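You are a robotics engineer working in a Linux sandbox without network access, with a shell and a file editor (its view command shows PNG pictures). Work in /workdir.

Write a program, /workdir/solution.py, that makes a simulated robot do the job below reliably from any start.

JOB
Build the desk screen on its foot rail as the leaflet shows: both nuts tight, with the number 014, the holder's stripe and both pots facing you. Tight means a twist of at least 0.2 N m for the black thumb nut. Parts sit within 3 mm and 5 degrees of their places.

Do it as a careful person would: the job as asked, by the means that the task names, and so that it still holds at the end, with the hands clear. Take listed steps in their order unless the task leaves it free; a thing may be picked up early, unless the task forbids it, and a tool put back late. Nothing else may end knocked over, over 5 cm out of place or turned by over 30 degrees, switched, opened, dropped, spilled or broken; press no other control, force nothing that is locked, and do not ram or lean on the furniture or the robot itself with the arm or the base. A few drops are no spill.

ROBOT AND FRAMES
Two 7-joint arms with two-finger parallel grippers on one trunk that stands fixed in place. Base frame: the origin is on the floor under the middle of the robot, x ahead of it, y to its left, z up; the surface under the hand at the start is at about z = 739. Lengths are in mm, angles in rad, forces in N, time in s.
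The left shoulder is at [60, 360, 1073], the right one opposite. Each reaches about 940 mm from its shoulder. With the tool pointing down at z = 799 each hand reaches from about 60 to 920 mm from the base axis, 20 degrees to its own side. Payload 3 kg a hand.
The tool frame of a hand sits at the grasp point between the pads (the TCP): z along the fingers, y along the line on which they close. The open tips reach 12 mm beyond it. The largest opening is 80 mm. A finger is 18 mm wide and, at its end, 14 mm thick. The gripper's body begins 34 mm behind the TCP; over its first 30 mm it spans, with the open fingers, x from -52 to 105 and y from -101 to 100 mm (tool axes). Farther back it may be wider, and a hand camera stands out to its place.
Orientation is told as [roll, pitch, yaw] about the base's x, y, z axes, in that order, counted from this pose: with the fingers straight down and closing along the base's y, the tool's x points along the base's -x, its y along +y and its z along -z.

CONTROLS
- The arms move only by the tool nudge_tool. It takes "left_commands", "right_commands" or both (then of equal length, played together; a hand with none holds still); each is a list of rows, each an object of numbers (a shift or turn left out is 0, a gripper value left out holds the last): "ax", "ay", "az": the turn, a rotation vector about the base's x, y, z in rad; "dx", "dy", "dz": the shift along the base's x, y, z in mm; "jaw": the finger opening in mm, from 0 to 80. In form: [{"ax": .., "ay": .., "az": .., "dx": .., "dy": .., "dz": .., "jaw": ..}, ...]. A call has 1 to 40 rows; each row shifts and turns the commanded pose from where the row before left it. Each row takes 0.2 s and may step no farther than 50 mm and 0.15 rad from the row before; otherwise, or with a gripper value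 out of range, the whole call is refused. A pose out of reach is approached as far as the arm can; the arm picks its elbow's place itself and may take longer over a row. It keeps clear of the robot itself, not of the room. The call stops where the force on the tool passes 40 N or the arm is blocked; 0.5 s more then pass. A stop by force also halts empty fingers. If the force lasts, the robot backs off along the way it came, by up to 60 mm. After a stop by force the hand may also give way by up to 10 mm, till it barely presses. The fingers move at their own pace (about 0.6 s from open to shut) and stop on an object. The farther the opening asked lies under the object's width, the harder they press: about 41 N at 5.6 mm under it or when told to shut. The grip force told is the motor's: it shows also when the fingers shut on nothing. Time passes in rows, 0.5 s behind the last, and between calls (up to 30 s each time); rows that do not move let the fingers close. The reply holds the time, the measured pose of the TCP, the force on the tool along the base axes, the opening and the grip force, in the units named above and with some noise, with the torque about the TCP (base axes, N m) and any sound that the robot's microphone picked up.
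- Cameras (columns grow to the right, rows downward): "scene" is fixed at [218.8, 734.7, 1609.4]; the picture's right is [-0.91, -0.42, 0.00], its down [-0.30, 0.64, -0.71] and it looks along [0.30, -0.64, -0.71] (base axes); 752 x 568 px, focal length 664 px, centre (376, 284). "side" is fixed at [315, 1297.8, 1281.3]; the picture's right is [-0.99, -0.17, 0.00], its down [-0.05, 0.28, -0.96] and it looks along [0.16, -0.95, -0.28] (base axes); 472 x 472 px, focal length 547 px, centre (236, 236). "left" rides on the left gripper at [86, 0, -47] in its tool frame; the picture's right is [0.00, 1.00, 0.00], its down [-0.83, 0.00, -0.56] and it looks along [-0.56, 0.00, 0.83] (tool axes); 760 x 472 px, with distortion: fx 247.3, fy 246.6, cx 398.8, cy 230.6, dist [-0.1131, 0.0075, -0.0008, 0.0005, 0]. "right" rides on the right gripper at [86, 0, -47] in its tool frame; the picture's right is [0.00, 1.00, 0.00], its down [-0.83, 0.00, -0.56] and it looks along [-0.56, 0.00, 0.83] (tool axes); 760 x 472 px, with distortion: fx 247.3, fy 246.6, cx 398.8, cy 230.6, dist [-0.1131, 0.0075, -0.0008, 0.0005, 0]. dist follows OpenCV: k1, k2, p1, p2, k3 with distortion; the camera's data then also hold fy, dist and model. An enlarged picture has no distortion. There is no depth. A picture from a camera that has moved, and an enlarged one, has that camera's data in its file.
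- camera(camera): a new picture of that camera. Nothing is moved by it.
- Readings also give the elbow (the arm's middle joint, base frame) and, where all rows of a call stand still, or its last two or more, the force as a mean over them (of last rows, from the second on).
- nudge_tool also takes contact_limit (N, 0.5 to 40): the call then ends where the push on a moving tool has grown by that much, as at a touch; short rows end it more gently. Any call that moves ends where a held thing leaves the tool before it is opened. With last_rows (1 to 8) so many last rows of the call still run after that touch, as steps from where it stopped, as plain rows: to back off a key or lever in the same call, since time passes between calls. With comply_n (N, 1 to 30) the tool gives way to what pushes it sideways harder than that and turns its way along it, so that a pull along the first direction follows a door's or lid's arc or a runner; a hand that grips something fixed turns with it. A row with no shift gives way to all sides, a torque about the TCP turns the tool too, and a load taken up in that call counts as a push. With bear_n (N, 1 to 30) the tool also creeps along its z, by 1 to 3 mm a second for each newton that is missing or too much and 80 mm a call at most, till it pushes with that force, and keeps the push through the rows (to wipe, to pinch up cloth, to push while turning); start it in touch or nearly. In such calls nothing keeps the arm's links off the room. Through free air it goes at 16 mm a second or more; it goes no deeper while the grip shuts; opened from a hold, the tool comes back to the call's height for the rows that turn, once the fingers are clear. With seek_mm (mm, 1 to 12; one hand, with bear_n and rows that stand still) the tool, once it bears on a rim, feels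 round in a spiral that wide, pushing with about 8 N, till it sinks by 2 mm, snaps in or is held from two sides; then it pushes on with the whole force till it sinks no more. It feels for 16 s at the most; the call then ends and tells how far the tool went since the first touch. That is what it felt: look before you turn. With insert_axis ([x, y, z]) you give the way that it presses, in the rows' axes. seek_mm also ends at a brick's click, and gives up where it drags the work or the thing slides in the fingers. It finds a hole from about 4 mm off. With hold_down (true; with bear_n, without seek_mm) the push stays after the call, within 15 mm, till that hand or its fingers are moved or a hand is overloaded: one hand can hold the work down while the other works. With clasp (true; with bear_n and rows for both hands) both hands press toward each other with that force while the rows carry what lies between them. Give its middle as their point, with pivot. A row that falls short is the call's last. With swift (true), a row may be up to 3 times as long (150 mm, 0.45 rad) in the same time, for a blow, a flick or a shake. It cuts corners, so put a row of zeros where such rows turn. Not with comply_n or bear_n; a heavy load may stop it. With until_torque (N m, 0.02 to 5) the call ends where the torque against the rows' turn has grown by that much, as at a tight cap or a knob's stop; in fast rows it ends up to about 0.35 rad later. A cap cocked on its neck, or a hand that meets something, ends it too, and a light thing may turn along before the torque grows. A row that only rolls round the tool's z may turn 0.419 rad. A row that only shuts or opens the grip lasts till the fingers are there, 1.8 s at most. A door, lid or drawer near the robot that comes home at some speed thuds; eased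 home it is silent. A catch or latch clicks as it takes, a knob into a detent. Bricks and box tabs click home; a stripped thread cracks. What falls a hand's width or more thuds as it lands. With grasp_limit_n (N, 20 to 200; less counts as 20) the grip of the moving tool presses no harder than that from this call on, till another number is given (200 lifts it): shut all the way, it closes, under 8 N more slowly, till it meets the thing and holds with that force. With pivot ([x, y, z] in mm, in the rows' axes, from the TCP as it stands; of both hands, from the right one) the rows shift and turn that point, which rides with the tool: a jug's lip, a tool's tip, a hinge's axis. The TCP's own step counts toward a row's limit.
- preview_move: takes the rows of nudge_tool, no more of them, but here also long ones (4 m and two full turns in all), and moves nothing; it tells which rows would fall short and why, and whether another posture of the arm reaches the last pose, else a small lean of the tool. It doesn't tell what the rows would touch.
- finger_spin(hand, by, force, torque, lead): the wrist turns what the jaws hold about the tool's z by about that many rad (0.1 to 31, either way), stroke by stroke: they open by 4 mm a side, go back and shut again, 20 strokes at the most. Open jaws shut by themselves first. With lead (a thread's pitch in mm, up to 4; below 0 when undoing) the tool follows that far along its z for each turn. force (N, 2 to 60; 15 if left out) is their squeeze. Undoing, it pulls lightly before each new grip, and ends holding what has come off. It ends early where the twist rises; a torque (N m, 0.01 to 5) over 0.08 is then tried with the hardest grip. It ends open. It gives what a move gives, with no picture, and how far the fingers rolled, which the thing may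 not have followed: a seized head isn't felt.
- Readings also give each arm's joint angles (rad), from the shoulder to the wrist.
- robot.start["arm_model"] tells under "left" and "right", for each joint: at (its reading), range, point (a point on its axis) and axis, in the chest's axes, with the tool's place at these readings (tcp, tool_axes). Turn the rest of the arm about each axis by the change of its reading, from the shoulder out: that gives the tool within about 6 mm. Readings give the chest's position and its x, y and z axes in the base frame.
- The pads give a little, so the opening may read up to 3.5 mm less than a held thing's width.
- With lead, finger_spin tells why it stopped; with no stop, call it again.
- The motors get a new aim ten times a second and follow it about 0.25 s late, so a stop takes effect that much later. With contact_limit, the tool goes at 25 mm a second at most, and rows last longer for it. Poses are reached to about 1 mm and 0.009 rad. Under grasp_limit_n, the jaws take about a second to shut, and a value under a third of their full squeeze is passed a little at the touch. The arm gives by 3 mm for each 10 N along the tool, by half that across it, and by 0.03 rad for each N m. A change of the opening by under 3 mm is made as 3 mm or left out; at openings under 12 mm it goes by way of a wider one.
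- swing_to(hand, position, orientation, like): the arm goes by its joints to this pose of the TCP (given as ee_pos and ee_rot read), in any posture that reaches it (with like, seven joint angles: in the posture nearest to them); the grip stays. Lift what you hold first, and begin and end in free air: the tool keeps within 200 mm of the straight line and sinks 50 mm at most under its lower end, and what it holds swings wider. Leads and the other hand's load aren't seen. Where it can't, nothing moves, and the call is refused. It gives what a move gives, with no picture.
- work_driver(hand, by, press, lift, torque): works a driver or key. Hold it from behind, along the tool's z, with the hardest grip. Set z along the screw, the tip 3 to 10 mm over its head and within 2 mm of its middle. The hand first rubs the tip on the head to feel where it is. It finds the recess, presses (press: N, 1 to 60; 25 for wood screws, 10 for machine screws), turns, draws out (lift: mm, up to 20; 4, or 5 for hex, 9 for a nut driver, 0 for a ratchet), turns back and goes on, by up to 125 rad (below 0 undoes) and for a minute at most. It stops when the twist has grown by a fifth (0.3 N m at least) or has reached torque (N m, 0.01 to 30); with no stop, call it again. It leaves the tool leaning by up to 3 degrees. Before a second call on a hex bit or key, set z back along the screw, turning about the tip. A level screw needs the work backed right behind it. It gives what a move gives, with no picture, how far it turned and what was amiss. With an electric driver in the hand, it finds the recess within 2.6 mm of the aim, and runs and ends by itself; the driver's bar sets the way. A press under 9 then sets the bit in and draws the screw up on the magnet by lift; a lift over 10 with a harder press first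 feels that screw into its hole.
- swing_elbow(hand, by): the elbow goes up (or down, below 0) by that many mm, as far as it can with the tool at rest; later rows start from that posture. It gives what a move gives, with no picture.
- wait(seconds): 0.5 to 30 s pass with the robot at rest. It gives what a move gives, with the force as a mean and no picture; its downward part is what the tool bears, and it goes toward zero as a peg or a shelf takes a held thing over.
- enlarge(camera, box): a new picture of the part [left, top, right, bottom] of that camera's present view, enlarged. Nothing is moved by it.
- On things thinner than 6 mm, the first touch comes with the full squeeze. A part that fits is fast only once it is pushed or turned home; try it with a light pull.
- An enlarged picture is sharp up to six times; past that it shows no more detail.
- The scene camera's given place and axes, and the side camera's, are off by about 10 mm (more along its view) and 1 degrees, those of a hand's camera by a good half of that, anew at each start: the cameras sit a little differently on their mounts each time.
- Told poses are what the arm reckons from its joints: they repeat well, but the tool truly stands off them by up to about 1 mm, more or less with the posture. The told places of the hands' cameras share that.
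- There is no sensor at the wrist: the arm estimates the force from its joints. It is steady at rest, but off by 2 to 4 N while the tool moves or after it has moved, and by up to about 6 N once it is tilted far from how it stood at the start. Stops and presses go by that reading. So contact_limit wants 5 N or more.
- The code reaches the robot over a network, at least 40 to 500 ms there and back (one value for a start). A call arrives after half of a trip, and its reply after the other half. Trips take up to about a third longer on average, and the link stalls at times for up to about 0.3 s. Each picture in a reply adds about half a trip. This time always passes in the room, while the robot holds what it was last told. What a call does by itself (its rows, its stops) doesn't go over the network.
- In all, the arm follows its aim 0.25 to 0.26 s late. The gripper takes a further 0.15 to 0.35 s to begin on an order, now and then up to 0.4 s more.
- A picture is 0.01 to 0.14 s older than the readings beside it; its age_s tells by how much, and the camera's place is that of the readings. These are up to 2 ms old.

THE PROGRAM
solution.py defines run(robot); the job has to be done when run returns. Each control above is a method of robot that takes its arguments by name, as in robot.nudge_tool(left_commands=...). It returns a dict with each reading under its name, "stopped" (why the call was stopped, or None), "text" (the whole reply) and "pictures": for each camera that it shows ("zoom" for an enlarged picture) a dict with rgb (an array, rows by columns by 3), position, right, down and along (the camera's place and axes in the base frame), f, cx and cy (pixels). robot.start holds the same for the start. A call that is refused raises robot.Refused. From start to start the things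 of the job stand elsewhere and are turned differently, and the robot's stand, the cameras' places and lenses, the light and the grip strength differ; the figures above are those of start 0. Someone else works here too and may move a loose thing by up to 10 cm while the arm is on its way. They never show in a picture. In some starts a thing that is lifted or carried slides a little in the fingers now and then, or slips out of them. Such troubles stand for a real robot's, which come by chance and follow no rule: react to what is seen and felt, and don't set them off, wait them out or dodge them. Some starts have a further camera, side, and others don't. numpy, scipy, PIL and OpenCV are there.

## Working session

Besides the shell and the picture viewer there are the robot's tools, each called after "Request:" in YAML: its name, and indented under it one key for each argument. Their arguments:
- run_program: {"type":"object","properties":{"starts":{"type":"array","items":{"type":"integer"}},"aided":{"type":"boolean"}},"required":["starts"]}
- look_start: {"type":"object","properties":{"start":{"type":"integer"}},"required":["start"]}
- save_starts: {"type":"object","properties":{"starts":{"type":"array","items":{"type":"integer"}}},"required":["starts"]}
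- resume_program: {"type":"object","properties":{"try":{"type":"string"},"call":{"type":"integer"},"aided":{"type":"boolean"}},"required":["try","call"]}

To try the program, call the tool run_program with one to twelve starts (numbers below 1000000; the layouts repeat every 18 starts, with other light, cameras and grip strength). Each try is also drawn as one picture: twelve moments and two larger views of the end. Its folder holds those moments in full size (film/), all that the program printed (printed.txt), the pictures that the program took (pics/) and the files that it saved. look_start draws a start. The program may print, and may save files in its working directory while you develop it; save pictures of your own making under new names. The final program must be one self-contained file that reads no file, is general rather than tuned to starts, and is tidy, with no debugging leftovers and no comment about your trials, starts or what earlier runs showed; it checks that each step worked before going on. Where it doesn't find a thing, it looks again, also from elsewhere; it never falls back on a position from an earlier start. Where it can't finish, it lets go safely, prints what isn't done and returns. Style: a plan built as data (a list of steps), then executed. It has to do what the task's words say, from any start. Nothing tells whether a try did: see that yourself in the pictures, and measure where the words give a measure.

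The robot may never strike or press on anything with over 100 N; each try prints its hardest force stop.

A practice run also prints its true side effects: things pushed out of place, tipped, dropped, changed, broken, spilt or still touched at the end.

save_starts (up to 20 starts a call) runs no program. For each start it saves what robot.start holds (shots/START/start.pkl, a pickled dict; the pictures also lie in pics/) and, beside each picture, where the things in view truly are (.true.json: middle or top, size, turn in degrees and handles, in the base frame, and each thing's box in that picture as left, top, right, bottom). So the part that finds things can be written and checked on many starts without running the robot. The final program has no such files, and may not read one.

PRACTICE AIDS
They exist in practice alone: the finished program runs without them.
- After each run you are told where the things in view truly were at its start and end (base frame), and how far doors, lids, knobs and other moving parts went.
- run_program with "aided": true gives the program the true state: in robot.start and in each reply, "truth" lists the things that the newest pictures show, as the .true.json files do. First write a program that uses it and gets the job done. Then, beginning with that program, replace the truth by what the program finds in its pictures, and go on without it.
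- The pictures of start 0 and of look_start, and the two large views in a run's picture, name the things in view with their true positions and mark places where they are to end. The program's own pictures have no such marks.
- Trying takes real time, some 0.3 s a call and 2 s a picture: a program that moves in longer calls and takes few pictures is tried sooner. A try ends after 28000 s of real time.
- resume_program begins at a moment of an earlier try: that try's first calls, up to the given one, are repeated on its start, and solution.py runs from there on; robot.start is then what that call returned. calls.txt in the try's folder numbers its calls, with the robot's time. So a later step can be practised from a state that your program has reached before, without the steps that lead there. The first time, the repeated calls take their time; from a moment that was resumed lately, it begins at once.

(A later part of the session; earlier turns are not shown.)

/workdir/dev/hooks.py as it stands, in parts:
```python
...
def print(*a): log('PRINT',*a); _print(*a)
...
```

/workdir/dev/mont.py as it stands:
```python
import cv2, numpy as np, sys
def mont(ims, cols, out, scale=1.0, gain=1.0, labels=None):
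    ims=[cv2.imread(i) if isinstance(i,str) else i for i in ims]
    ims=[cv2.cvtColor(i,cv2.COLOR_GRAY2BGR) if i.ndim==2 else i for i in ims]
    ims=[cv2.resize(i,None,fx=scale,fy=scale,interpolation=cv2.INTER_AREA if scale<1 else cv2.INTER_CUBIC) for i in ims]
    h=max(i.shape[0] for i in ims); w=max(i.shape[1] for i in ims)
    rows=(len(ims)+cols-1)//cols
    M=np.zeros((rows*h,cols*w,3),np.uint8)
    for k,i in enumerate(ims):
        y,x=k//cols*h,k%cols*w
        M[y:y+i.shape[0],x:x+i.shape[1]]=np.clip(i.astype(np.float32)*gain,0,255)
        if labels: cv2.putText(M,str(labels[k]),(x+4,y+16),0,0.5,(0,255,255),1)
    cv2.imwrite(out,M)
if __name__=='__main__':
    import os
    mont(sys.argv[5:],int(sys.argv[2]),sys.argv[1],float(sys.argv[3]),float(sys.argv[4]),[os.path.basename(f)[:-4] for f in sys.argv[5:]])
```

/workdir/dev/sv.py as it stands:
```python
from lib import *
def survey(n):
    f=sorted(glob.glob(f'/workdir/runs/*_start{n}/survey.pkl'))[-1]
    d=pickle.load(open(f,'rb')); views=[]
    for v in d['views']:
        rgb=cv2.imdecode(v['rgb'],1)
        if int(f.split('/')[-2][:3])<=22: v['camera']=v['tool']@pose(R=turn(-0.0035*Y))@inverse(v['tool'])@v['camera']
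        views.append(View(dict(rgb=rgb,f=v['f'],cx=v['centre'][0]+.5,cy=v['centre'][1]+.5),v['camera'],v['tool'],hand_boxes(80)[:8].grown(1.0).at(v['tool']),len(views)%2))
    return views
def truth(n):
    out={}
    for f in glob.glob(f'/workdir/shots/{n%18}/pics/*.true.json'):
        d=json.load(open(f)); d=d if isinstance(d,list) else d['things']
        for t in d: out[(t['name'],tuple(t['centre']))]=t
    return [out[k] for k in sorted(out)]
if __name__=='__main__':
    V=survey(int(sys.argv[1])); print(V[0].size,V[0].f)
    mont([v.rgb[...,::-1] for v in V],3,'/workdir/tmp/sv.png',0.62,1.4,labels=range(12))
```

```bash
cd /workdir/runs/024_start7; cut -c1-200 log.txt | grep -v bring | head -150
```

```text
[  22 c24] survey o000 size 1.057 table 733.1 [True, True] tol:53[395 -15] pol:50[477  63] nut:61[ 522 -180] nut:56[ 644 -459] cup:33[675 -46] cay:38[806 -92] pal:65[459 377] pal:73[440 449] pot:53[ 4
[  22 c24] MOVE left post real 89 cpu 30
[  63 c33]   study post merit 0.52 [ 0.4  0.3  0.   0.   0.  -3.2] low -0.0 err(0.9 0.7 -0.8|0 0) o001
[  63 c33] CARRY left post: post from [ 470. -453.  851.] right w25.4 tilt 0>0 at [ -0.   0. 232.] cost 3.7 SEAT
[  69 c37]    search merit 0.78 n 418 [ 0.5  0.4 -0.4  0.1 -0.7  6.1] sd [0.3 0.1 0.3 0.9 2.7 5.1] err(0.3 0.9 -1.2|1 0)
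[  76 c41]   picked w 25.2 F [ 1.4  3.1 -1.5] o002
[  93 c54]    search merit 0.60 n 1930 [  0.8  -0.3  -3.1   2.4  -3.8 -10.5] sd [0.1 0.  0.1 0.5 1.2 1.6] err(-0.3 -0.6 -0.4|-1 0)
[  93 c54]   sight off 2.4 err(-0.3 -0.6 -0.4|-1 0) shifts [-1.1  0.1  0.9] [-0.   0.9  0.7] [ 0.4 -1.7  1.6] o003
[ 107 c62]   slide_in True [-0.6 -0.5  0.8  0.4  3.9 -1.4]
[ 111 c64] MOVE right post real 153 cpu 36
[ 122 c74]   study caddy merit 0.54 [    1.      0.1     0.5 -3133.7   -21.8    -8.5] low 0.6 ERR(-5.7 7.0 0.1|0 179) o004
[ 138 c84]   study post merit 0.47 [  -0.2   -2.3   12.7    0.    -0.  -118.7] low 12.7 ERR(1.6 2.2 11.9|-7 0) o005
[ 138 c84] CARRY right post: post from [ 670. -153.  863.] right w25.4 tilt 0>0 at [ -0.   0. 232.] cost 9.4 to [ 470. -304.] up [0. 0. 1.]
[ 148 c90]    search merit 0.43 n 439 [ 2.1  1.4  0.   0.6  0.2 52.2] sd [0.3 0.1 0.3 1.  2.7 7.1] ERR(-0.9 2.0 11.9|-4 0)
[ 154 c94]    stop nudge_tool right stopped in row 3 (right hand): the held thing left the tool; the commanded pose is now the F [ 0.   3.5 -0.1] M [-300.   50.   90.] w 5.9 
[ 154 c94]   picked w 5.9 F [ 0.   3.5 -0.1] o006
[ 154 c94] PRINT right post: the post isn't between the fingers as it should be
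[ 160 c98]    swing right dt 1.8 err 0.13
[ 183 c120] survey o007 size 1.057 table 733.1 [True, True] tol:55[395 -15] pol:47[477  63] nut:61[ 522 -180] nut:59[ 644 -459] cup:33[675 -45] cay:39[806 -92] pal:62[440 449] pal:60[459 377] pot:49[ 
[ 183 c120] MOVE right post real 224 cpu 64
[ 222 c130]   study caddy merit 0.55 [ 1.  -0.8  0.   0.  -0.   8.4] low 0.0 err(-0.5 0.9 -0.8|0 0) o008
[ 222 c130] CARRY caddy: caddy from [805. -92. 753.] left w59.2 tilt 23>23 at [  0. -14.  31.] cost 13.2 to [ 487. -357.] up [0. 0. 1.]
[ 240 c140]    search merit 0.56 n 521 [ 0.3  1.2  1.2  1.3 -0.8 -1.2] sd [0.  0.  0.1 1.9 2.2 1.9] err(-0.0 -0.2 0.3|-0 0)
[ 247 c144]   picked w 59.4 F [ 2.7 -0.3  0.5] o009
[ 260 c151] MOVE right post real 275 cpu 68
[ 284 c166]   study post merit 0.48 [ -0.6   0.6   0.   -0.    0.  -37.7] low -0.0 err(0.4 1.4 -0.8|-2 0) o010
[ 284 c166] CARRY right post: post from [ 666. -154.  851.] right w25.4 tilt 0>0 at [ -0.   0. 232.] cost 3.5 SEAT
[ 297 c173]    search merit 0.72 n 422 [ 0.6 -0.7 -0.3  0.4 -1.  33.6] sd [0.3 0.1 0.3 1.  2.6 5.3] err(0.6 0.5 -1.2|-0 0)
[ 304 c177]   picked w 25.2 F [ 1.   3.6 -2.1] o011
[ 321 c189]    search merit 0.70 n 1897 [ -0.6  -0.4   0.9  -2.1   1.  -22.2] sd [0.1 0.  0.1 0.5 1.4 1.7] err(-0.1 0.4 0.4|-1 0)
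[ 321 c189]   sight off 2.0 err(-0.1 0.4 0.4|-1 0) shifts [-0.6  0.4 -0.1] [0.2 1.  0.1] [-0.3 -0.7  0.2] o012
[ 336 c198]   slide_in True [ 0.   0.2  1.4  1.2  0.  -0.8]
[ 339 c200] MOVE lower panel real 335 cpu 72
[ 363 c214]   study pocket rail merit 0.53 [-0.  -0.4  0.  -0.  -0.   1.7] low 0.0 err(-0.4 -0.4 -0.0|0 0) o013
[ 363 c214] CARRY pocket rail: pocket rail from [476.  63. 749.] right w12.7 tilt 0>0 at [-0.  0. 23.] cost 7.8 to [ 728. -509.] up [0. 0. 1.]
[ 380 c223]    search merit 0.55 n 320 [-1.8 -0.1 -0.2  0.   0.6  1.4] sd [1.  0.1 0.4 3.  2.7 0.8] err(-0.9 1.3 -0.3|1 0)
[ 386 c227]   picked w 12.6 F [ 2.   3.  -1.6] o014
[ 400 c233]    stop nudge_tool right stopped in row 8 (right hand): the force on the tool changed by as much as was asked; the  F [1.6 3.  0.2] M [-190.  -80.  130.] w 12.6 
[ 402 c235] MOVE lower panel real 379 cpu 75
[ 411 c240]    swing right dt 1.6 err 0.25
[ 423 c248]   study cup merit 0.62 [-0.1  0.1  0.8 -9.4 -5.  -0.4] low 0.4 err(0.4 -0.3 0.5|1 1) o015
[ 423 c248] CARRY cup: cup from [674. -45. 774.] right w59.2 tilt 1>0 at [ 0.  0. 71.] cost 9.8 to [ 451. -494.] up [0. 0. 1.]
[ 432 c253]    search merit 0.50 n 436 [-0.2  0.9 -0.2  2.   0.5 -9.7] sd [0.1 0.1 0.1 1.6 2.3 2.6] err(-0.3 0.2 0.3|0 0)
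[ 439 c257]   picked w 59.4 F [-0.6  3.9  0.3] o016
[ 452 c263]    stop nudge_tool right stopped in row 7 (right hand): the force on the tool changed by as much as was asked; the  F [-2.5  0.4  2.1] M [ -70. -230.  240.] w 59.4 
[ 454 c265] MOVE lower panel real 417 cpu 80
[ 470 c275]   study panel merit 0.64 [-0.7 -0.3  0.  -0.   0.  -0.6] low 8.5 err(0.2 -0.0 -0.1|0 0) o017
[ 470 c275] CARRY lower panel: panel from [458. 377. 792.] left w12.8 tilt 0>0 at [-0.  0. 84.] cost 3.5 SEAT
[ 478 c279]    search merit 0.66 n 196 [-0.   0.7 -0.2 -0.  -0.4 -0.6] sd [3.  0.2 0.4 3.  2.9 0.9] err(0.0 0.6 -0.4|0 0)
[ 484 c283]   picked w 12.6 F [-0.2  0.  -2.1] o018
[ 505 c298]    search merit 0.72 n 386 [ 0.6  0.7  0.4  5.8 -1.8  0.9] sd [0.1 0.1 0.1 3.  0.9 1.8] err(1.1 -0.2 -0.6|-0 0)
[ 505 c298]   sight off 1.5 err(1.1 -0.2 -0.6|-0 0) shifts [ 0.2 -0.4 -0.1] [-1.3 -0.2 -1.1] [-0.  0.  0.] o019
[ 528 c308]   slide_in True [ 0.1  0.6  0.7  1.8 -0.6  0.6]
[ 532 c310] MOVE pocket rail real 481 cpu 84
[ 556 c325]   study pocket rail merit 0.53 [ 0.8  0.2  0.6 -5.3  0.5  0.3] low 0.5 err(0.5 1.4 0.6|-0 0) o020
[ 556 c325] CARRY pocket rail: pocket rail from [ 728. -509.  750.] right w12.7 tilt 0>0 at [-0.  0. 23.] cost 3.4 SEAT
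[ 563 c329]    search merit 0.57 n 322 [ 0.2 -0.1 -0.1  0.2 -0.1  1. ] sd [1.  0.1 0.4 2.9 2.4 0.8] err(0.2 1.4 0.5|-0 0)
[ 570 c333]   picked w 12.6 F [ 0.5  4.7 -1.9] o021
[ 587 c346]    search merit 0.68 n 719 [ 0.6 -0.1 -0.9  7.7  2.2 -8.4] sd [0.1 0.1 0.1 4.2 0.9 1.2] err(-0.2 0.4 -0.7|-1 1)
[ 587 c346]   sight off 2.5 err(-0.2 0.4 -0.7|-1 1) shifts [ 0.9 -0.3 -0.4] [-2.3 -0.8 -1.3] [0. 0. 0.] o022
[ 606 c354]   slide_in True [ 0.2  0.   0.5 -0.8  4.4 -2.9]
[ 609 c356] MOVE upper panel real 546 cpu 87
[ 614 c359]    swing right dt 1.3 err 0.15
[ 633 c370]   study panel merit 0.53 [ 0.1 -0.2  0.  -0.  -0.   0.5] low 8.5 err(0.2 0.3 -0.1|0 0) o023
[ 633 c370] CARRY upper panel: panel from [440. 449. 792.] left w12.8 tilt 0>0 at [-0.  0. 84.] cost 3.5 SEAT
[ 640 c374]    search merit 0.74 n 197 [-0.  -0.4 -0.4  0.   1.1 -0.5] sd [3.  0.2 0.4 3.  2.9 0.9] err(0.1 0.6 -0.5|0 0)
[ 646 c378]   picked w 12.6 F [ 1.3 -0.2 -0.4] o024
[ 669 c393]    search merit 0.73 n 494 [-0.5 -0.5  0.8 -7.3  2.2  2.3] sd [0.1 0.2 0.1 3.2 0.9 2.1] err(0.7 -0.5 -0.7|0 1)
[ 669 c393]   sight off 1.9 err(0.7 -0.5 -0.7|0 1) shifts [-0.1 -0.6 -0.1] [-1.7 -0.8 -0.9] [0. 0. 0.] o025
[ 687 c402]   slide_in True [-0.2 -0.2  0.8 -3.1  2.3  2.4]
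[ 690 c404] MOVE top rail real 611 cpu 90
[ 708 c416]   study top rail merit 0.45 [ 1.1 -0.   0.  -0.  -0.  -0.3] low 0.0 err(0.2 0.5 -0.5|-0 0) o026
[ 708 c416] CARRY top rail: top rail from [395. -14. 741.] left w27.7 tilt 0>0 at [-0.  0. 15.] cost 4.5 SEAT
[ 711 c417]    swing right dt 3.2 err 0.15
[ 724 c425]    search merit 0.85 n 380 [-0.7 -0.2  0.5  0.   1.3  0.4] sd [0.2 0.  0.2 3.  2.4 0.7] err(0.5 -0.2 0.0|-0 0)
[ 730 c429]   picked w 27.3 F [ 0.6 -1.5 -3.5] o027
[ 746 c441]    search merit 0.61 n 745 [-0.5  0.2 -0.3 -2.9 -3.4 11. ] sd [0.1 0.1 0.1 2.5 0.6 1. ] err(0.3 -0.1 -0.6|1 0)
[ 746 c441]   sight off 2.9 err(0.3 -0.1 -0.6|1 0) shifts [ 0.6 -0.6 -0.1] [-1.9 -0.6 -1.4] [0. 0. 0.] o028
[ 760 c450]   slide_in True [-0.6  0.1  0.1 -3.1  0.4  1.9]
[ 764 c452] MOVE left nut real 662 cpu 93
[ 786 c466]   study nut merit 0.60 [   0.3   -0.9    0.     0.    -0.  -278.4] low 0.0 err(0.9 1.1 -0.4|0 0) o029
[ 786 c466] CARRY left nut: nut from [ 643. -458.  743.] right w28.5 tilt 0>0 at [ 0.  0. 16.] cost 4.9 SEAT
[ 793 c471]    search merit 0.44 n 137 [-0.3 -0.3  0.   0.1 -0.2  0.6] sd [ 0.2  0.1  0.3  2.9  2.9 19.5] err(1.2 1.4 -0.4|0 0)
[ 800 c475]   picked w 28.6 F [ 2.4  2.8 -1.7] o030
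[ 820 c489]    search merit 0.57 n 295 [ 0.3  0.3  0.4  0.6 -3.2 -0. ] sd [0.1 0.1 0.1 4.6 5.3 5. ] err(-1.7 -0.1 -0.6|0 0)
[ 820 c489]   sight off 1.8 err(-1.7 -0.1 -0.6|0 0) shifts [-0.8 -1.5 -0.7] [-2.  -0.6 -0.2] [-1.2 -1.1 -0.2] o031
[ 831 c495]    stop nudge_tool right stopped in row 8 (right hand): the force on the tool changed by as much as was asked; the  F [0.6 3.1 1.5] M [-250.   10.  110.] w 28.1 
[ 831 c495]   slide_in True [ 0.6  0.   7.8 -2.4 -4.8 -4.3]
[ 897 c496]    stop finger_spin right None F [1.7 2.7 0. ] M [-210.  180.  200.] w 44.3 fingers rolled: 18.5 strokes: 7
[ 961 c497]    stop finger_spin right None F [-0.3  4.6  1.1] M [-440.  -40.  220.] w 44.3 fingers rolled: 15.533 strokes: 6
[1020 c498]    stop finger_spin right the twist at the wrist rose to the torque asked for F [2.2 3.4 1.9] M [-160.  230.  100.] w 44.3 fingers rolled: 11.275 strokes: 6
[1022 c500]    stop nudge_tool right stopped in row 4 (right hand): the torque grew by the amount asked; the commanded pose is  F [2.1 2.9 1.3] M [-240.  170.  120.] w 28.1 
[1022 c500]   screwed: tcp over goal 13.0 M [-240.  170.  120.]
[1025 c502] MOVE right nut real 907 cpu 97
[1041 c513]   study nut merit 0.56 [   0.4   -0.2    0.     0.    -0.  -109.8] low 0.0 err(0.5 0.1 -0.4|0 0) o032
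[1041 c513] CARRY right nut: nut from [ 522. -180.  743.] right w28.5 tilt 0>0 at [ 0.  0. 16.] cost 4.7 SEAT
[1046 c517]    search merit 0.49 n 138 [ 0.3 -0.2 -0.1  0.2  0.2  0.6] sd [ 0.1  0.3  0.3  2.9  2.9 19.2] err(0.6 0.5 -0.5|0 0)
[1053 c521]   picked w 28.6 F [ 1.6  0.8 -0.8] o033
[1068 c534]    search merit 0.60 n 342 [-1.2  0.5  0.3 -7.7  0.8  0.1] sd [0.1 0.1 0.1 5.4 4.2 5. ] err(0.0 -1.5 0.4|0 0)
[1068 c534]   sight off 2.7 err(0.0 -1.5 0.4|0 0) shifts [-1.2 -0.4  0.1] [-1.1 -1.6 -0.5] [-0.8 -2.3 -0.2] o034
[1076 c540]    stop nudge_tool right stopped in row 6 (right hand): the force on the tool changed by as much as was asked; the  F [1.8 3.7 0.8] M [-320.  130.  240.] w 28.6 
[1076 c540]   slide_in False [-0.5 -0.2 13.9  2.3  2.2 -0.3]
[1090 c552]    search merit 0.58 n 326 [-1.2 -2.3 -0.3 14.9 -0.1  0. ] sd [0.1 0.1 0.1 5.5 4.3 5. ] err(-0.1 -0.6 -0.1|0 -0)
[1090 c552]   sight off 0.8 err(-0.1 -0.6 -0.1|0 -0) shifts [-1.1 -1.1 -0.3] [-1.1 -1.2 -0.5] [-0.7 -1.9  0. ] o035
[1101 c559]    stop nudge_tool right stopped in row 4 (right hand): the force on the tool changed by as much as was asked; the  F [-0.2  4.1  1.9] M [-420.   20.  160.] w 28.6 
[1101 c559]   slide_in True [-0.4  0.2  7.9 -1.6  5.  -0.7]
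[1166 c560]    stop finger_spin right None F [0.4 3.5 0. ] M [-330.  -40.  170.] w 44.3 fingers rolled: 18.85 strokes: 7
[1230 c561]    stop finger_spin right None F [0.5 2.5 0.5] M [-110.   70.  180.] w 44.3 fingers rolled: 15.708 strokes: 6
[1289 c562]    stop finger_spin right the twist at the wrist rose to the torque asked for F [-0.2  3.5 -0.2] M [-140. -160.  270.] w 44.3 fingers rolled: 10.821 strokes: 6
[1292 c564]    stop nudge_tool right stopped in row 3 (right hand): the torque grew by the amount asked; the commanded pose is  F [ 1.1  3.4 -0.3] M [-180. -340.   20.] w 28.1 
[1292 c564]   screwed: tcp over goal 15.6 M [-180. -340.   20.]
[1294 c566] MOVE holder real 1180 cpu 102
[1306 c575]   study holder merit 0.66 [-0.2 -1.2  0.  -0.  -0.   1.6] low 5.3 err(-0.7 -0.4 -0.3|-0 0) o036
[1306 c575] CARRY holder: holder from [ 363. -183.  758.] left w25.2 tilt 0>0 at [-0.  0. 15.] cost 4.3 SEAT
[1310 c576]    swing right dt 4.2 err 0.17
[1323 c585]    search merit 0.77 n 708 [ 1.   1.3  0.1 -0.3 -2.3 -0.3] sd [0.1 0.  0.2 2.8 2.3 0.9] err(0.8 -1.3 -0.3|-0 0)
[1330 c589]   picked w 25.0 F [-0.2  0.7 -0.8] o037
[1348 c602]    search merit 0.65 n 1704 [ 0.1  0.8  0.5 -7.2  4.9 -0.4] sd [0.1 0.  0.  3.1 0.9 0.6] err(-0.2 -1.3 -0.2|-0 0)
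[1348 c602]   sight off 1.1 err(-0.2 -1.3 -0.2|-0 0) shifts [ 0.9 -1.4 -0.6] [-0.1 -1.5  0.4] [-1.  -0.3  0.1] o038
[1361 c610]   slide_in True [ 0.6 -0.1 -0.2  1.1 -0.2 -0.9]
[1364 c612] MOVE tile 0 real 1237 cpu 106
[1380 c621]   study tile 0 merit 0.59 [  -0.7   -0.4   -3.3 -116.2   22.1   32.2] low 4.2 ERR(-0.5 -0.7 -0.2|-177 0) o039
[1380 c621] CARRY tile 0: tile 0 from [306.  92. 765.] right w6.0 tilt 0>0 at [-0.  0. 45.] cost 4.9 SEAT
[1400 c633]    search merit 0.85 n 171 [ -0.6  -0.1   0.2  -2.    0.1 -41. ] sd [0.7 0.1 0.5 2.4 3.  3.8] ERR(-0.3 -1.3 -0.0|-179 0)
[1407 c637]   picked w 6.3 F [ 0.3  3.5 -0.8] o040
[1413 c640]    swing right dt 2.5 err 0.25
[1427 c651]    search merit 0.79 n 552 [ 1.6 -0.  -0.3 -2.2 -2.9 -6.5] sd [0.1 0.1 0.1 2.4 4.1 2.9] ERR(-0.7 -0.9 -0.4|179 0)
[1427 c651]   sight off 3.5 ERR(-0.7 -0.9 -0.4|179 0) shifts [-2.4 -1.4  0.3] [-1.3 -1.6 -1. ] [-0.1 -1.8  0.2] o041
[1438 c658]   slide_in True [-0.3  0.7  0.8  6.2  1.8  2.3]
[1441 c660] MOVE tile 1 real 1300 cpu 108
[1464 c674]   study tile 1 merit 0.63 [ 0.1  0.5  0.   0.  -0.  13.5] low 4.2 err(0.5 0.2 -0.2|0 0) o042
[1464 c674] CARRY tile 1: tile 1 from [313.  29. 765.] left w6.0 tilt 0>0 at [-0.  0. 45.] cost 3.6 SEAT
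[1470 c678]    search merit 0.82 n 120 [ 0.1 -0.   0.2  0.2 -0.   0.1] sd [0.6 0.1 0.5 2.5 3.  6.9] err(0.5 0.1 -0.0|0 0)
[1477 c682]   picked w 6.3 F [ 1.6 -1.1 -0.3] o043
[1494 c696]    search merit 0.73 n 483 [-0.6  0.1  0.6  4.7 -2.6 -3.9] sd [0.1 0.1 0.1 2.4 4.7 3.5] err(-0.9 -0.3 -0.6|-1 1)
[1494 c696]   sight off 1.7 err(-0.9 -0.3 -0.6|-1 1) shifts [-1.5 -1.5 -0.1] [-0.3 -2.   0.5] [-1.4 -0.5 -0.2] o044
[1508 c704]   slide_in True [ 0.   0.3 -0.   0.9 -2.1 -6.1]
[1511 c706] MOVE tile 4 real 1362 cpu 110
[1521 c714]   study tile 4 merit 0.60 [  0.   -0.3   0.    0.    0.  -61.8] low 4.2 err(0.1 -0.2 -0.2|-0 0) o045
[1521 c714] CARRY tile 4: tile 4 from [298. 161. 765.] right w6.0 tilt 0>0 at [-0.  0. 45.] cost 3.7 SEAT
[1538 c724]    search merit 0.83 n 177 [-1.3 -0.1  0.1 -0.8 -0.   7.2] sd [0.7 0.1 0.5 2.4 3.  3.6] err(-0.1 1.2 -0.1|-0 0)
[1544 c728]   picked w 6.3 F [2.2 1.9 0. ] o046
[1562 c741]    search merit 0.78 n 574 [ 0.6  0.1  0.6 -2.5 -4.1 -4. ] sd [0.1 0.1 0.1 2.4 5.2 2.6] err(-1.2 -0.9 0.2|-0 0)
[1562 c741]   sight off 2.8 err(-1.2 -0.9 0.2|-0 0) shifts [-1.6 -0.7 -0.4] [-1.5 -1.3 -0.7] [-0.5 -1.8  0.5] o047
[1573 c748]   slide_in True [ 0.1  0.6  0.8  4.  -0.3 -0.6]
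[1576 c750] MOVE caddy real 1417 cpu 112
[1580 c752]    swing right dt 2.2 err 0.12
[1591 c759]   study caddy merit 0.66 [-0.1 -0.6  0.   0.   0.  -8.7] low 0.0 err(0.3 1.0 -0.8|0 0) o048
[1591 c759] CARRY caddy: caddy from [ 487. -357.  753.] left w59.2 tilt 23>23 at [  0. -14.  31.] cost 5.3 SEAT
[1605 c767]    search merit 0.72 n 379 [-0.   1.   0.3  2.1 -0.   6.1] sd [0.1 0.2 0.1 1.9 2.4 3.3] err(0.5 0.1 -0.5|1 0)
```

```bash
cd /workdir; ls runs/024_start7 | grep -v '^o\|^state' ; python3 dev/mont.py tmp/m.png 1 0.8 1.0 runs/024_start7/o004*.jpg runs/024_start7/o005*.jpg; cat dev/lib.py | head -30
```

```text
calls.txt
film
film.png
final.pkl
first.pkl
log.txt
pics
printed.txt
solution.py
import glob, json, os, sys, time, pickle
_src=''.join(open(f).read()+'\n\n' for f in sorted(glob.glob('/workdir/dev/src/*.py')))
open('/workdir/tmp/_all.py','w').write(_src)
exec(compile(_src,'/workdir/tmp/_all.py','exec'))
from mont import mont
np.set_printoptions(precision=2,suppress=True,linewidth=170)
def loadpic(f):
    d=json.load(open(f[:-4]+'.json')); d={k:(np.array(v) if isinstance(v,list) else v) for k,v in d.items()}
    d['rgb']=cv2.imread(f)[...,::-1].copy(); return d
def told(d):
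    A=np.column_stack([d['right'],d['down'],d['along']]); u,_,vt=np.linalg.svd(A); return pose(d['position'],u@vt)
def draw(view, items, gain=1.5, others=None, zoom=1):
    im=np.clip(view.rgb[...,::-1]*float(gain),0,255).astype(np.uint8).copy()
    if zoom!=1: im=cv2.resize(im,None,fx=zoom,fy=zoom,interpolation=cv2.INTER_CUBIC)
    for k,(shape,T) in enumerate(items):
        p,_,seen=shape.outline(apply(inverse(T),view.eye),shape.edges)
        P=apply(T,p[seen])
        if others is not None: P=P[~others.hide(view.eye,P)]
        px,d=view.project(P); ok=view.shows(px,d)
        col=[(0,0,255),(255,0,255),(255,255,0),(0,255,0),(255,80,0)][k%5]
        for u,v in (px[ok]+0.5)*zoom-0.5: cv2.circle(im,(int(u*16),int(v*16)),8,col,-1,cv2.LINE_AA,4)
    return im
```

View /workdir/start0/pics/000_left.png

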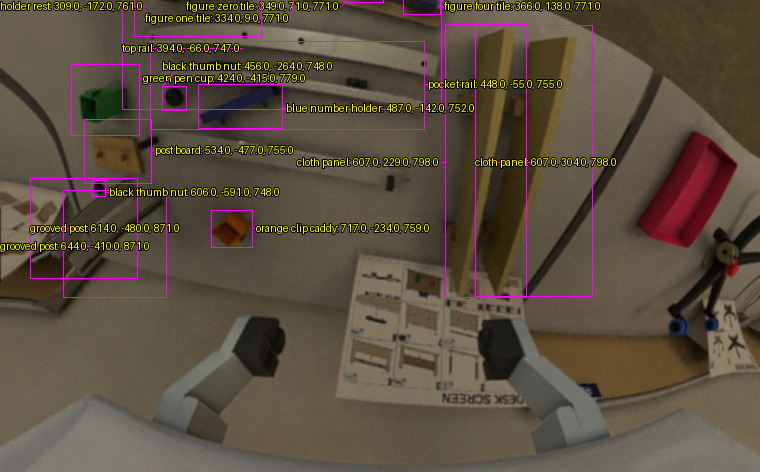

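View /workdir/tmp/m.png

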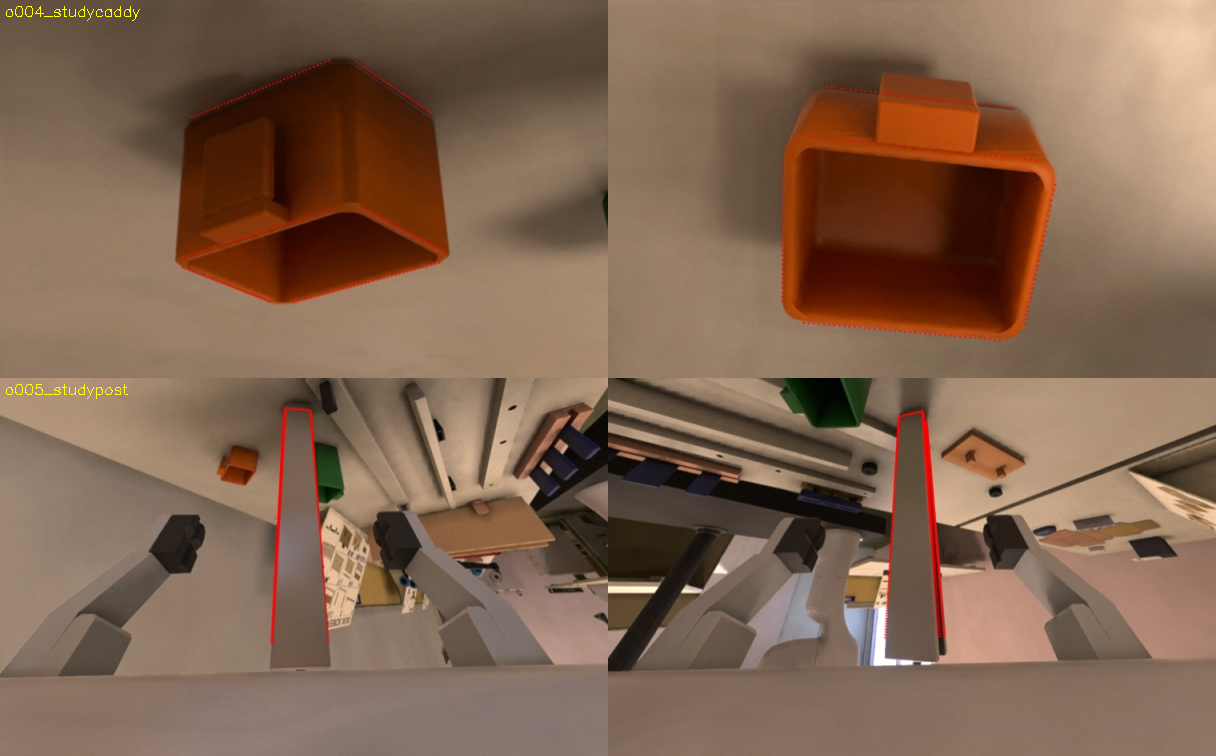

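```bash
cd /workdir; cat runs/024_start7/printed.txt | head; tail -3 runs/024_start7/calls.txt | cut -c1-300; python3 - <<'P'
import json,glob
names={}
for f in glob.glob('shots/*/pics/*.true.json')+glob.glob('shots/*/*.true.json'):
    d=json.load(open(f)); d=d if isinstance(d,list) else d.get('things',d)
    for t in d: names.setdefault(t['name'],0); names[t['name']]+=1
print(names)
P
```

```text
right post: the post isn't between the fingers as it should be
cup: the cup isn't between the fingers as it should be
888 1776.7 s swing_to
889 1778.8 s swing_to
890 1780.6 s nudge_tool
{'grooved post': 256, 'cloth panel': 256, 'pocket rail': 128, 'green pen cup': 128, 'orange clip caddy': 128, 'top rail': 128, 'blue number holder': 128, 'figure zero tile': 128, 'figure one tile': 128, 'figure four tile': 128, 'black thumb nut': 256, 'tile stand': 88, 'holder rest': 40, 'post board': 60, 'panel stand': 48, 'desk screen leaflet': 20}
```

```bash
cd /workdir/runs; cp -r ../dev/src ../tmp/src_ctx5; grep -n "MOVE caddy" -A22 024_start9/log.txt | grep -v "bring\|swing" | cut -c1-210 | head -24; for s in 0 1 14 7; do grep "MOVE caddy" -A300 024_start$s/log.txt | grep "slide_in\|CARRY" | cut -c1-110 | head -12; done
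```

```text
179:[1173 c594] MOVE caddy real 1101 cpu 73
180-[1186 c604]   study caddy merit 0.61 [ 0.7 -0.1  0.3  0.7 -2.  16.8] low 0.6 err(0.4 0.6 -0.4|0 0) o039
181-[1186 c604] CARRY caddy: caddy from [ 862. -283.  766.] right w55.3 tilt 22>23 at [ 0.  1. 29.] cost 10.2 to [ 532. -360.] up [0. 0. 1.]
182-[1193 c607]    search merit 0.51 n 479 [-0.6  0.1 -0.1 -0.1  1.3 -4.7] sd [0.  0.1 0.2 2.1 2.2 2.4] err(0.9 0.2 -0.5|0 0)
183-[1200 c611]   picked w 55.4 F [0.2 2.1 0.1] o040
185-[1211 c618]    stop nudge_tool right stopped in row 8 (right hand): the force on the tool changed by as much as was asked; the  F [-1.3 -0.8  2.3] M [ -30. -220.  180.] w 55.4 
187:[1214 c620] MOVE caddy real 1133 cpu 78
188-[1224 c629]   study caddy merit 0.59 [-0.   0.2  0.   0.   0.  10. ] low 0.0 err(0.2 0.4 -1.0|-0 0) o041
189-[1224 c629] CARRY caddy: caddy from [ 532. -359.  765.] right w55.3 tilt 23>22 at [  0. -13.  29.] cost 5.6 SEAT
190-[1230 c634]    search merit 0.70 n 350 [ 0.   1.   0.2  1.8 -0.  -1.1] sd [0.1 0.2 0.1 2.  2.4 3.7] err(0.6 1.3 -0.8|-0 0)
191-[1237 c638]   picked w 55.4 F [-0.1  1.7  1.1] o042
192-[1257 c652]    search merit 0.71 n 399 [  3.1   0.4   0.6 -21.4  -1.4  -1.8] sd [0.3 0.1 0.1 3.  2.9 4.3] ERR(1.4 -3.4 -1.0|-0 1)
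193-[1257 c652]   sight off 4.4 ERR(1.4 -3.4 -1.0|-0 1) shifts [ 0.1  0.1 -0.2] [ 0.2  0.1 -0.4] [-0.6 -1.1 -1.3] o043
196-[1268 c659]    stop nudge_tool right stopped in row 6 (right hand): the force on the tool changed by as much as was asked; the  F [0.2 0.2 0.9] M [ -40.  160. -200.] w 55.4 
198-[1268 c659]   slide_in False [ 0.9  1.1 18.1 12.   0.9 -5.1]
199-[1279 c669]    search merit 0.68 n 395 [-1.8 -5.3  0.7 15.7  2.1 -0.1] sd [0.2 0.1 0.  2.2 2.1 4.4] ERR(-3.1 -4.7 -1.2|0 0)
200-[1279 c669]   sight off 4.7 ERR(-3.1 -4.7 -1.2|0 0) shifts [ 0.1  0.5 -0.4] [ 0.2  0.1 -0.5] [ 1.2 -0.9 -0.9] o044
203-[1290 c676]    stop nudge_tool right stopped in row 7 (right hand): the force on the tool changed by as much as was asked; the  F [-0.8  1.   1.9] M [-160.  150. -210.] w 55.4 
205-[1290 c676]   slide_in False [-0.8 -0.6 20.6  2.7  1.9 -1.8]
207-[1294 c679]    stop nudge_tool right stopped in row 5 (right hand): the force on the tool changed by as much as was asked; the  F [-3.   1.  -0.4] M [-170.   90. -150.] w 55.4 
209-[1294 c679]   slide_in False [-0.2 -0.  20.8  3.7  0.  -0.6]
--
223:[1306 c689] MOVE caddy real 1252 cpu 82
224-[1306 c689] CARRY caddy: caddy from [567. 274. 903.] right w55.3 tilt 22>22 at [  0. -13.  29.] cost 7.0 SEAT
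[1879 c910] CARRY caddy: caddy from [ 793. -520.  759.] right w59.2 tilt 23>23 at [  0. -14.  31.] cost 5.2 SE
[1929 c938]   slide_in False [ 0.2  0.3 16.1  6.6 -0.5  0.5]
[1957 c955]   slide_in False [ 0.6  0.6 18.   5.  -2.3  0.8]
[1964 c959]   slide_in True [ 0.4  0.2 -1.6  3.  -5.1 -2.3]
[1981 c970] CARRY cup: cup from [ 429. -417.  779.] right w59.2 tilt 0>0 at [ 0.  0. 71.] cost 9.8 to [ 732. -
[2148 c1069] CARRY cup: cup from [ 733. -511.  779.] right w59.2 tilt 23>23 at [  0. -14.  70.] cost 5.0 SEAT
[2200 c1098]   slide_in False [-0.3 -0.7 18.8 -3.4  0.6  2.3]
[2225 c1115]   slide_in False [-0.  -0.6 19.   4.3  0.2  0.3]
[2230 c1118]   slide_in False [-0.9 -0.2 19.3  8.3  0.2  0.3]
[2234 c1121]   slide_in False [-0.2 -0.5 20.   2.3 -1.6 -2.5]
[2238 c1124]   slide_in False [-0.4 -2.1 19.7  1.3  3.   3.4]
[2245 c1128]   slide_in True [-0.3  0.   0.6  6.3  0.2 -1.7]
[1359 c687] CARRY caddy: caddy from [ 524. -464.  762.] right w56.6 tilt 22>22 at [  0. -13.  30.] cost 6.8 SE
[1399 c716]   slide_in False [ 0.6  0.6 16.9 14.1  3.4 -1.8]
[1417 c731]   slide_in False [ 0.3  0.7 17.7  4.8  6.6 -8. ]
[1423 c735]   slide_in True [-0.5  0.5 -0.7  6.8  3.8 -3.1]
[1442 c747] CARRY cup: cup from [ 351. -420.  781.] right w56.6 tilt 22>23 at [ 0.  1. 67.] cost 10.0 to [ 618
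[1483 c774] CARRY cup: cup from [ 619. -431.  781.] right w56.6 tilt 23>22 at [  0. -13.  67.] cost 5.3 SEAT
[1528 c802]   slide_in False [ 0.7  1.6 16.6 11.  -1.  -1.8]
[1549 c817]   slide_in False [ 0.1  1.1 16.8  7.2  1.5  1.5]
[1556 c822]   slide_in True [ 0.2  1.3 -1.4  5.2  1.5 -1.5]
[1445 c720] CARRY caddy: caddy from [ 484. -286.  754.] right w56.9 tilt 0>0 at [ 0.  0. 30.] cost 9.3 to [ 54
[1485 c743] CARRY caddy: caddy from [ 545. -406.  754.] right w56.9 tilt 22>22 at [  0. -13.  30.] cost 5.6 SE
[1524 c770]   slide_in False [-0.8 -0.1 27.9 10.9 -1.4  2.9]
[1564 c800]   slide_in True [-0.3  0.2 -0.3 -1.   5.3 -1.1]
[1586 c813] CARRY cup: cup from [ 573. -214.  772.] right w56.9 tilt 22>22 at [  0. -13.  68.] cost 5.2 SEAT
[1634 c844]   slide_in True [  0.1   0.9  -0.8  10.9   2.6 -11.3]
[1591 c759] CARRY caddy: caddy from [ 487. -357.  753.] left w59.2 tilt 23>23 at [  0. -14.  31.] cost 5.3 SEA
[1646 c794]   slide_in True [-0.2  0.3  0.1  7.8 -0.6  1.6]
[1665 c809] CARRY cup: cup from [ 452. -493.  773.] right w59.2 tilt 23>23 at [  0. -14.  70.] cost 5.1 SEAT
[1724 c852] CARRY cup: cup from [ 444. -489.  773.] right w59.2 tilt 23>23 at [  0. -14.  70.] cost 5.2 SEAT
[1771 c884]   slide_in True [ 0.6  0.9 -0.2  3.9  1.1 -0.5]
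```

```bash
cd /workdir/dev; python3 - <<'P'
from lib import *
s=pickle.load(open('/workdir/shots/0/start.pkl','rb'))
for h in ('left','right'): print(np.array(s['arm_model'][h]['axis']).round(2).tolist(), np.array(s['arm_model'][h]['point']).round().tolist())
P
cat det.py; cat ../runs/026_start7/printed.txt | cut -c1-200 | head -30
```

```text
[[0.0, 0.0, -1.0], [0.38, 0.93, 0.0], [0.06, -0.02, -1.0], [0.47, 0.88, 0.01], [-0.81, 0.43, 0.38], [0.47, 0.88, -0.0], [0.0, -0.0, 1.0]] [[60.0, 360.0, 0.0], [60.0, 360.0, 0.0], [41.0, 368.0, 315.0], [113.0, 329.0, 321.0], [454.0, 146.0, 249.0], [454.0, 146.0, 249.0], [531.0, 105.0, 142.0]]
[[0.0, 0.0, 1.0], [-0.05, 1.0, 0.0], [-0.33, -0.02, 0.94], [-0.13, 0.99, -0.03], [0.84, 0.09, -0.53], [-0.11, 0.99, 0.0], [0.0, 0.0, -1.0]] [[60.0, -360.0, 0.0], [60.0, -360.0, 0.0], [-44.0, -366.0, 298.0], [34.0, -355.0, 326.0], [400.0, -312.0, 191.0], [400.0, -312.0, 191.0], [488.0, -302.0, 85.0]]
from sv import *
NAMES={'post':'grooved post','panel':'cloth panel','pocket rail':'pocket rail','top rail':'top rail','nut':'black thumb nut','holder':'blue number holder','tile 0':'figure zero tile','tile 1':'figure one tile','tile 4':'figure four tile','cup':'green pen cup','caddy':'orange clip caddy'}
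def compare(tr,p):
    c=apply(p.pose,p.shape.hull.middle[0]); T=[t for t in tr if t['name']==NAMES.get(p.kind,p.kind)]
    if not T: return None
    t=min(T,key=lambda t:np.linalg.norm(c-t['centre']))
    tilt=np.degrees(np.arccos(np.clip(p.pose[2,2],-1,1))); yaw=np.degrees(np.arctan2(p.pose[1,0],p.pose[0,0])); per=360 if p.kind in ('pocket rail','holder','cup','caddy') else 180
    dy=0 if p.kind=='nut' or abs(p.pose[2,0])>.9 else (yaw-t['yaw']+per/2)%per-per/2
    return np.linalg.norm(c-t['centre']),dy,tilt-t['tilt']
def run(n):
    t0=time.time(); V=survey(n); w=World(); w.take_stock(V); tr=truth(n); out=''
    s0=[t for t in tr if t['name']=='top rail'][0]['size'][0]/447; z0=min(t['foot_top_z'][0] for t in tr if 'nut' in t['name'])
    for p in w.parts[1:]:
        out+=' %s%.0f'%(p.kind[:2]+p.kind[-1]+':',100*p.merit)
        if p.pose is None: out+='[NONE]'; continue
        e=compare(tr,p)
        if e and (e[0]>4.5 or abs(e[1])>6 or abs(e[2])>6): out+='[BAD %.0f %.0f %.0f]'%e
    print('%d ds %.3f dz %.1f |'%(n,w.size-s0,w.table-z0),out,'leaf',len(w.leaflets),'t %.0f'%(time.time()-t0),flush=True)
    mont([draw(v,[(p.shape,p.pose) for p in w.known]) for v in V],3,f'/workdir/tmp/det{n}.png')
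    return V,w
if __name__=='__main__':
    for n in map(int,sys.argv[1:]): run(n)
free 0.13 0.16 0.15 0.23 0.25 0.19 0.17 0.14 [137.0] -0.122
shut 0.07 41.3 [-0.005, -0.009, 1.098]
0 0.53 0.32 0.32 55 [131.0] 28.1 None []
1 0.51 0.29 0.32 47 [124.0] 28.1 None []
2 0.31 0.29 0.35 38 [121.0] 28.8 None []
3 0.29 0.38 0.27 29 [120.0] 29.0 None []
4 0.36 0.23 0.22 20 [121.0] 28.6 None []
5 0.36 0.42 0.37 12 [119.0] 28.1 None []
6 0.36 0.34 0.34 4 [118.0] 28.8 None []
7 0.36 0.33 0.35 -5 [117.0] 29.0 None []
8 0.31 0.30 0.31 -14 [117.0] 28.3 None []
9 0.36 0.36 0.33 -22 [116.0] 28.3 None []
0 0.08 -15 [118.0]; 1 0.10 -7 [120.0]; 2 0.14 2 [121.0]; 3 0.06 11 [121.0]; 4 0.01 19 [123.0]; 5 0.03 28 [131.0]; 6 0.04 36 [140.0]; 7 0.17 45 [148.0]; 8 0.13 54 [157.0]; 9 0.13 63 [166.0]; 10 0.04 71
```

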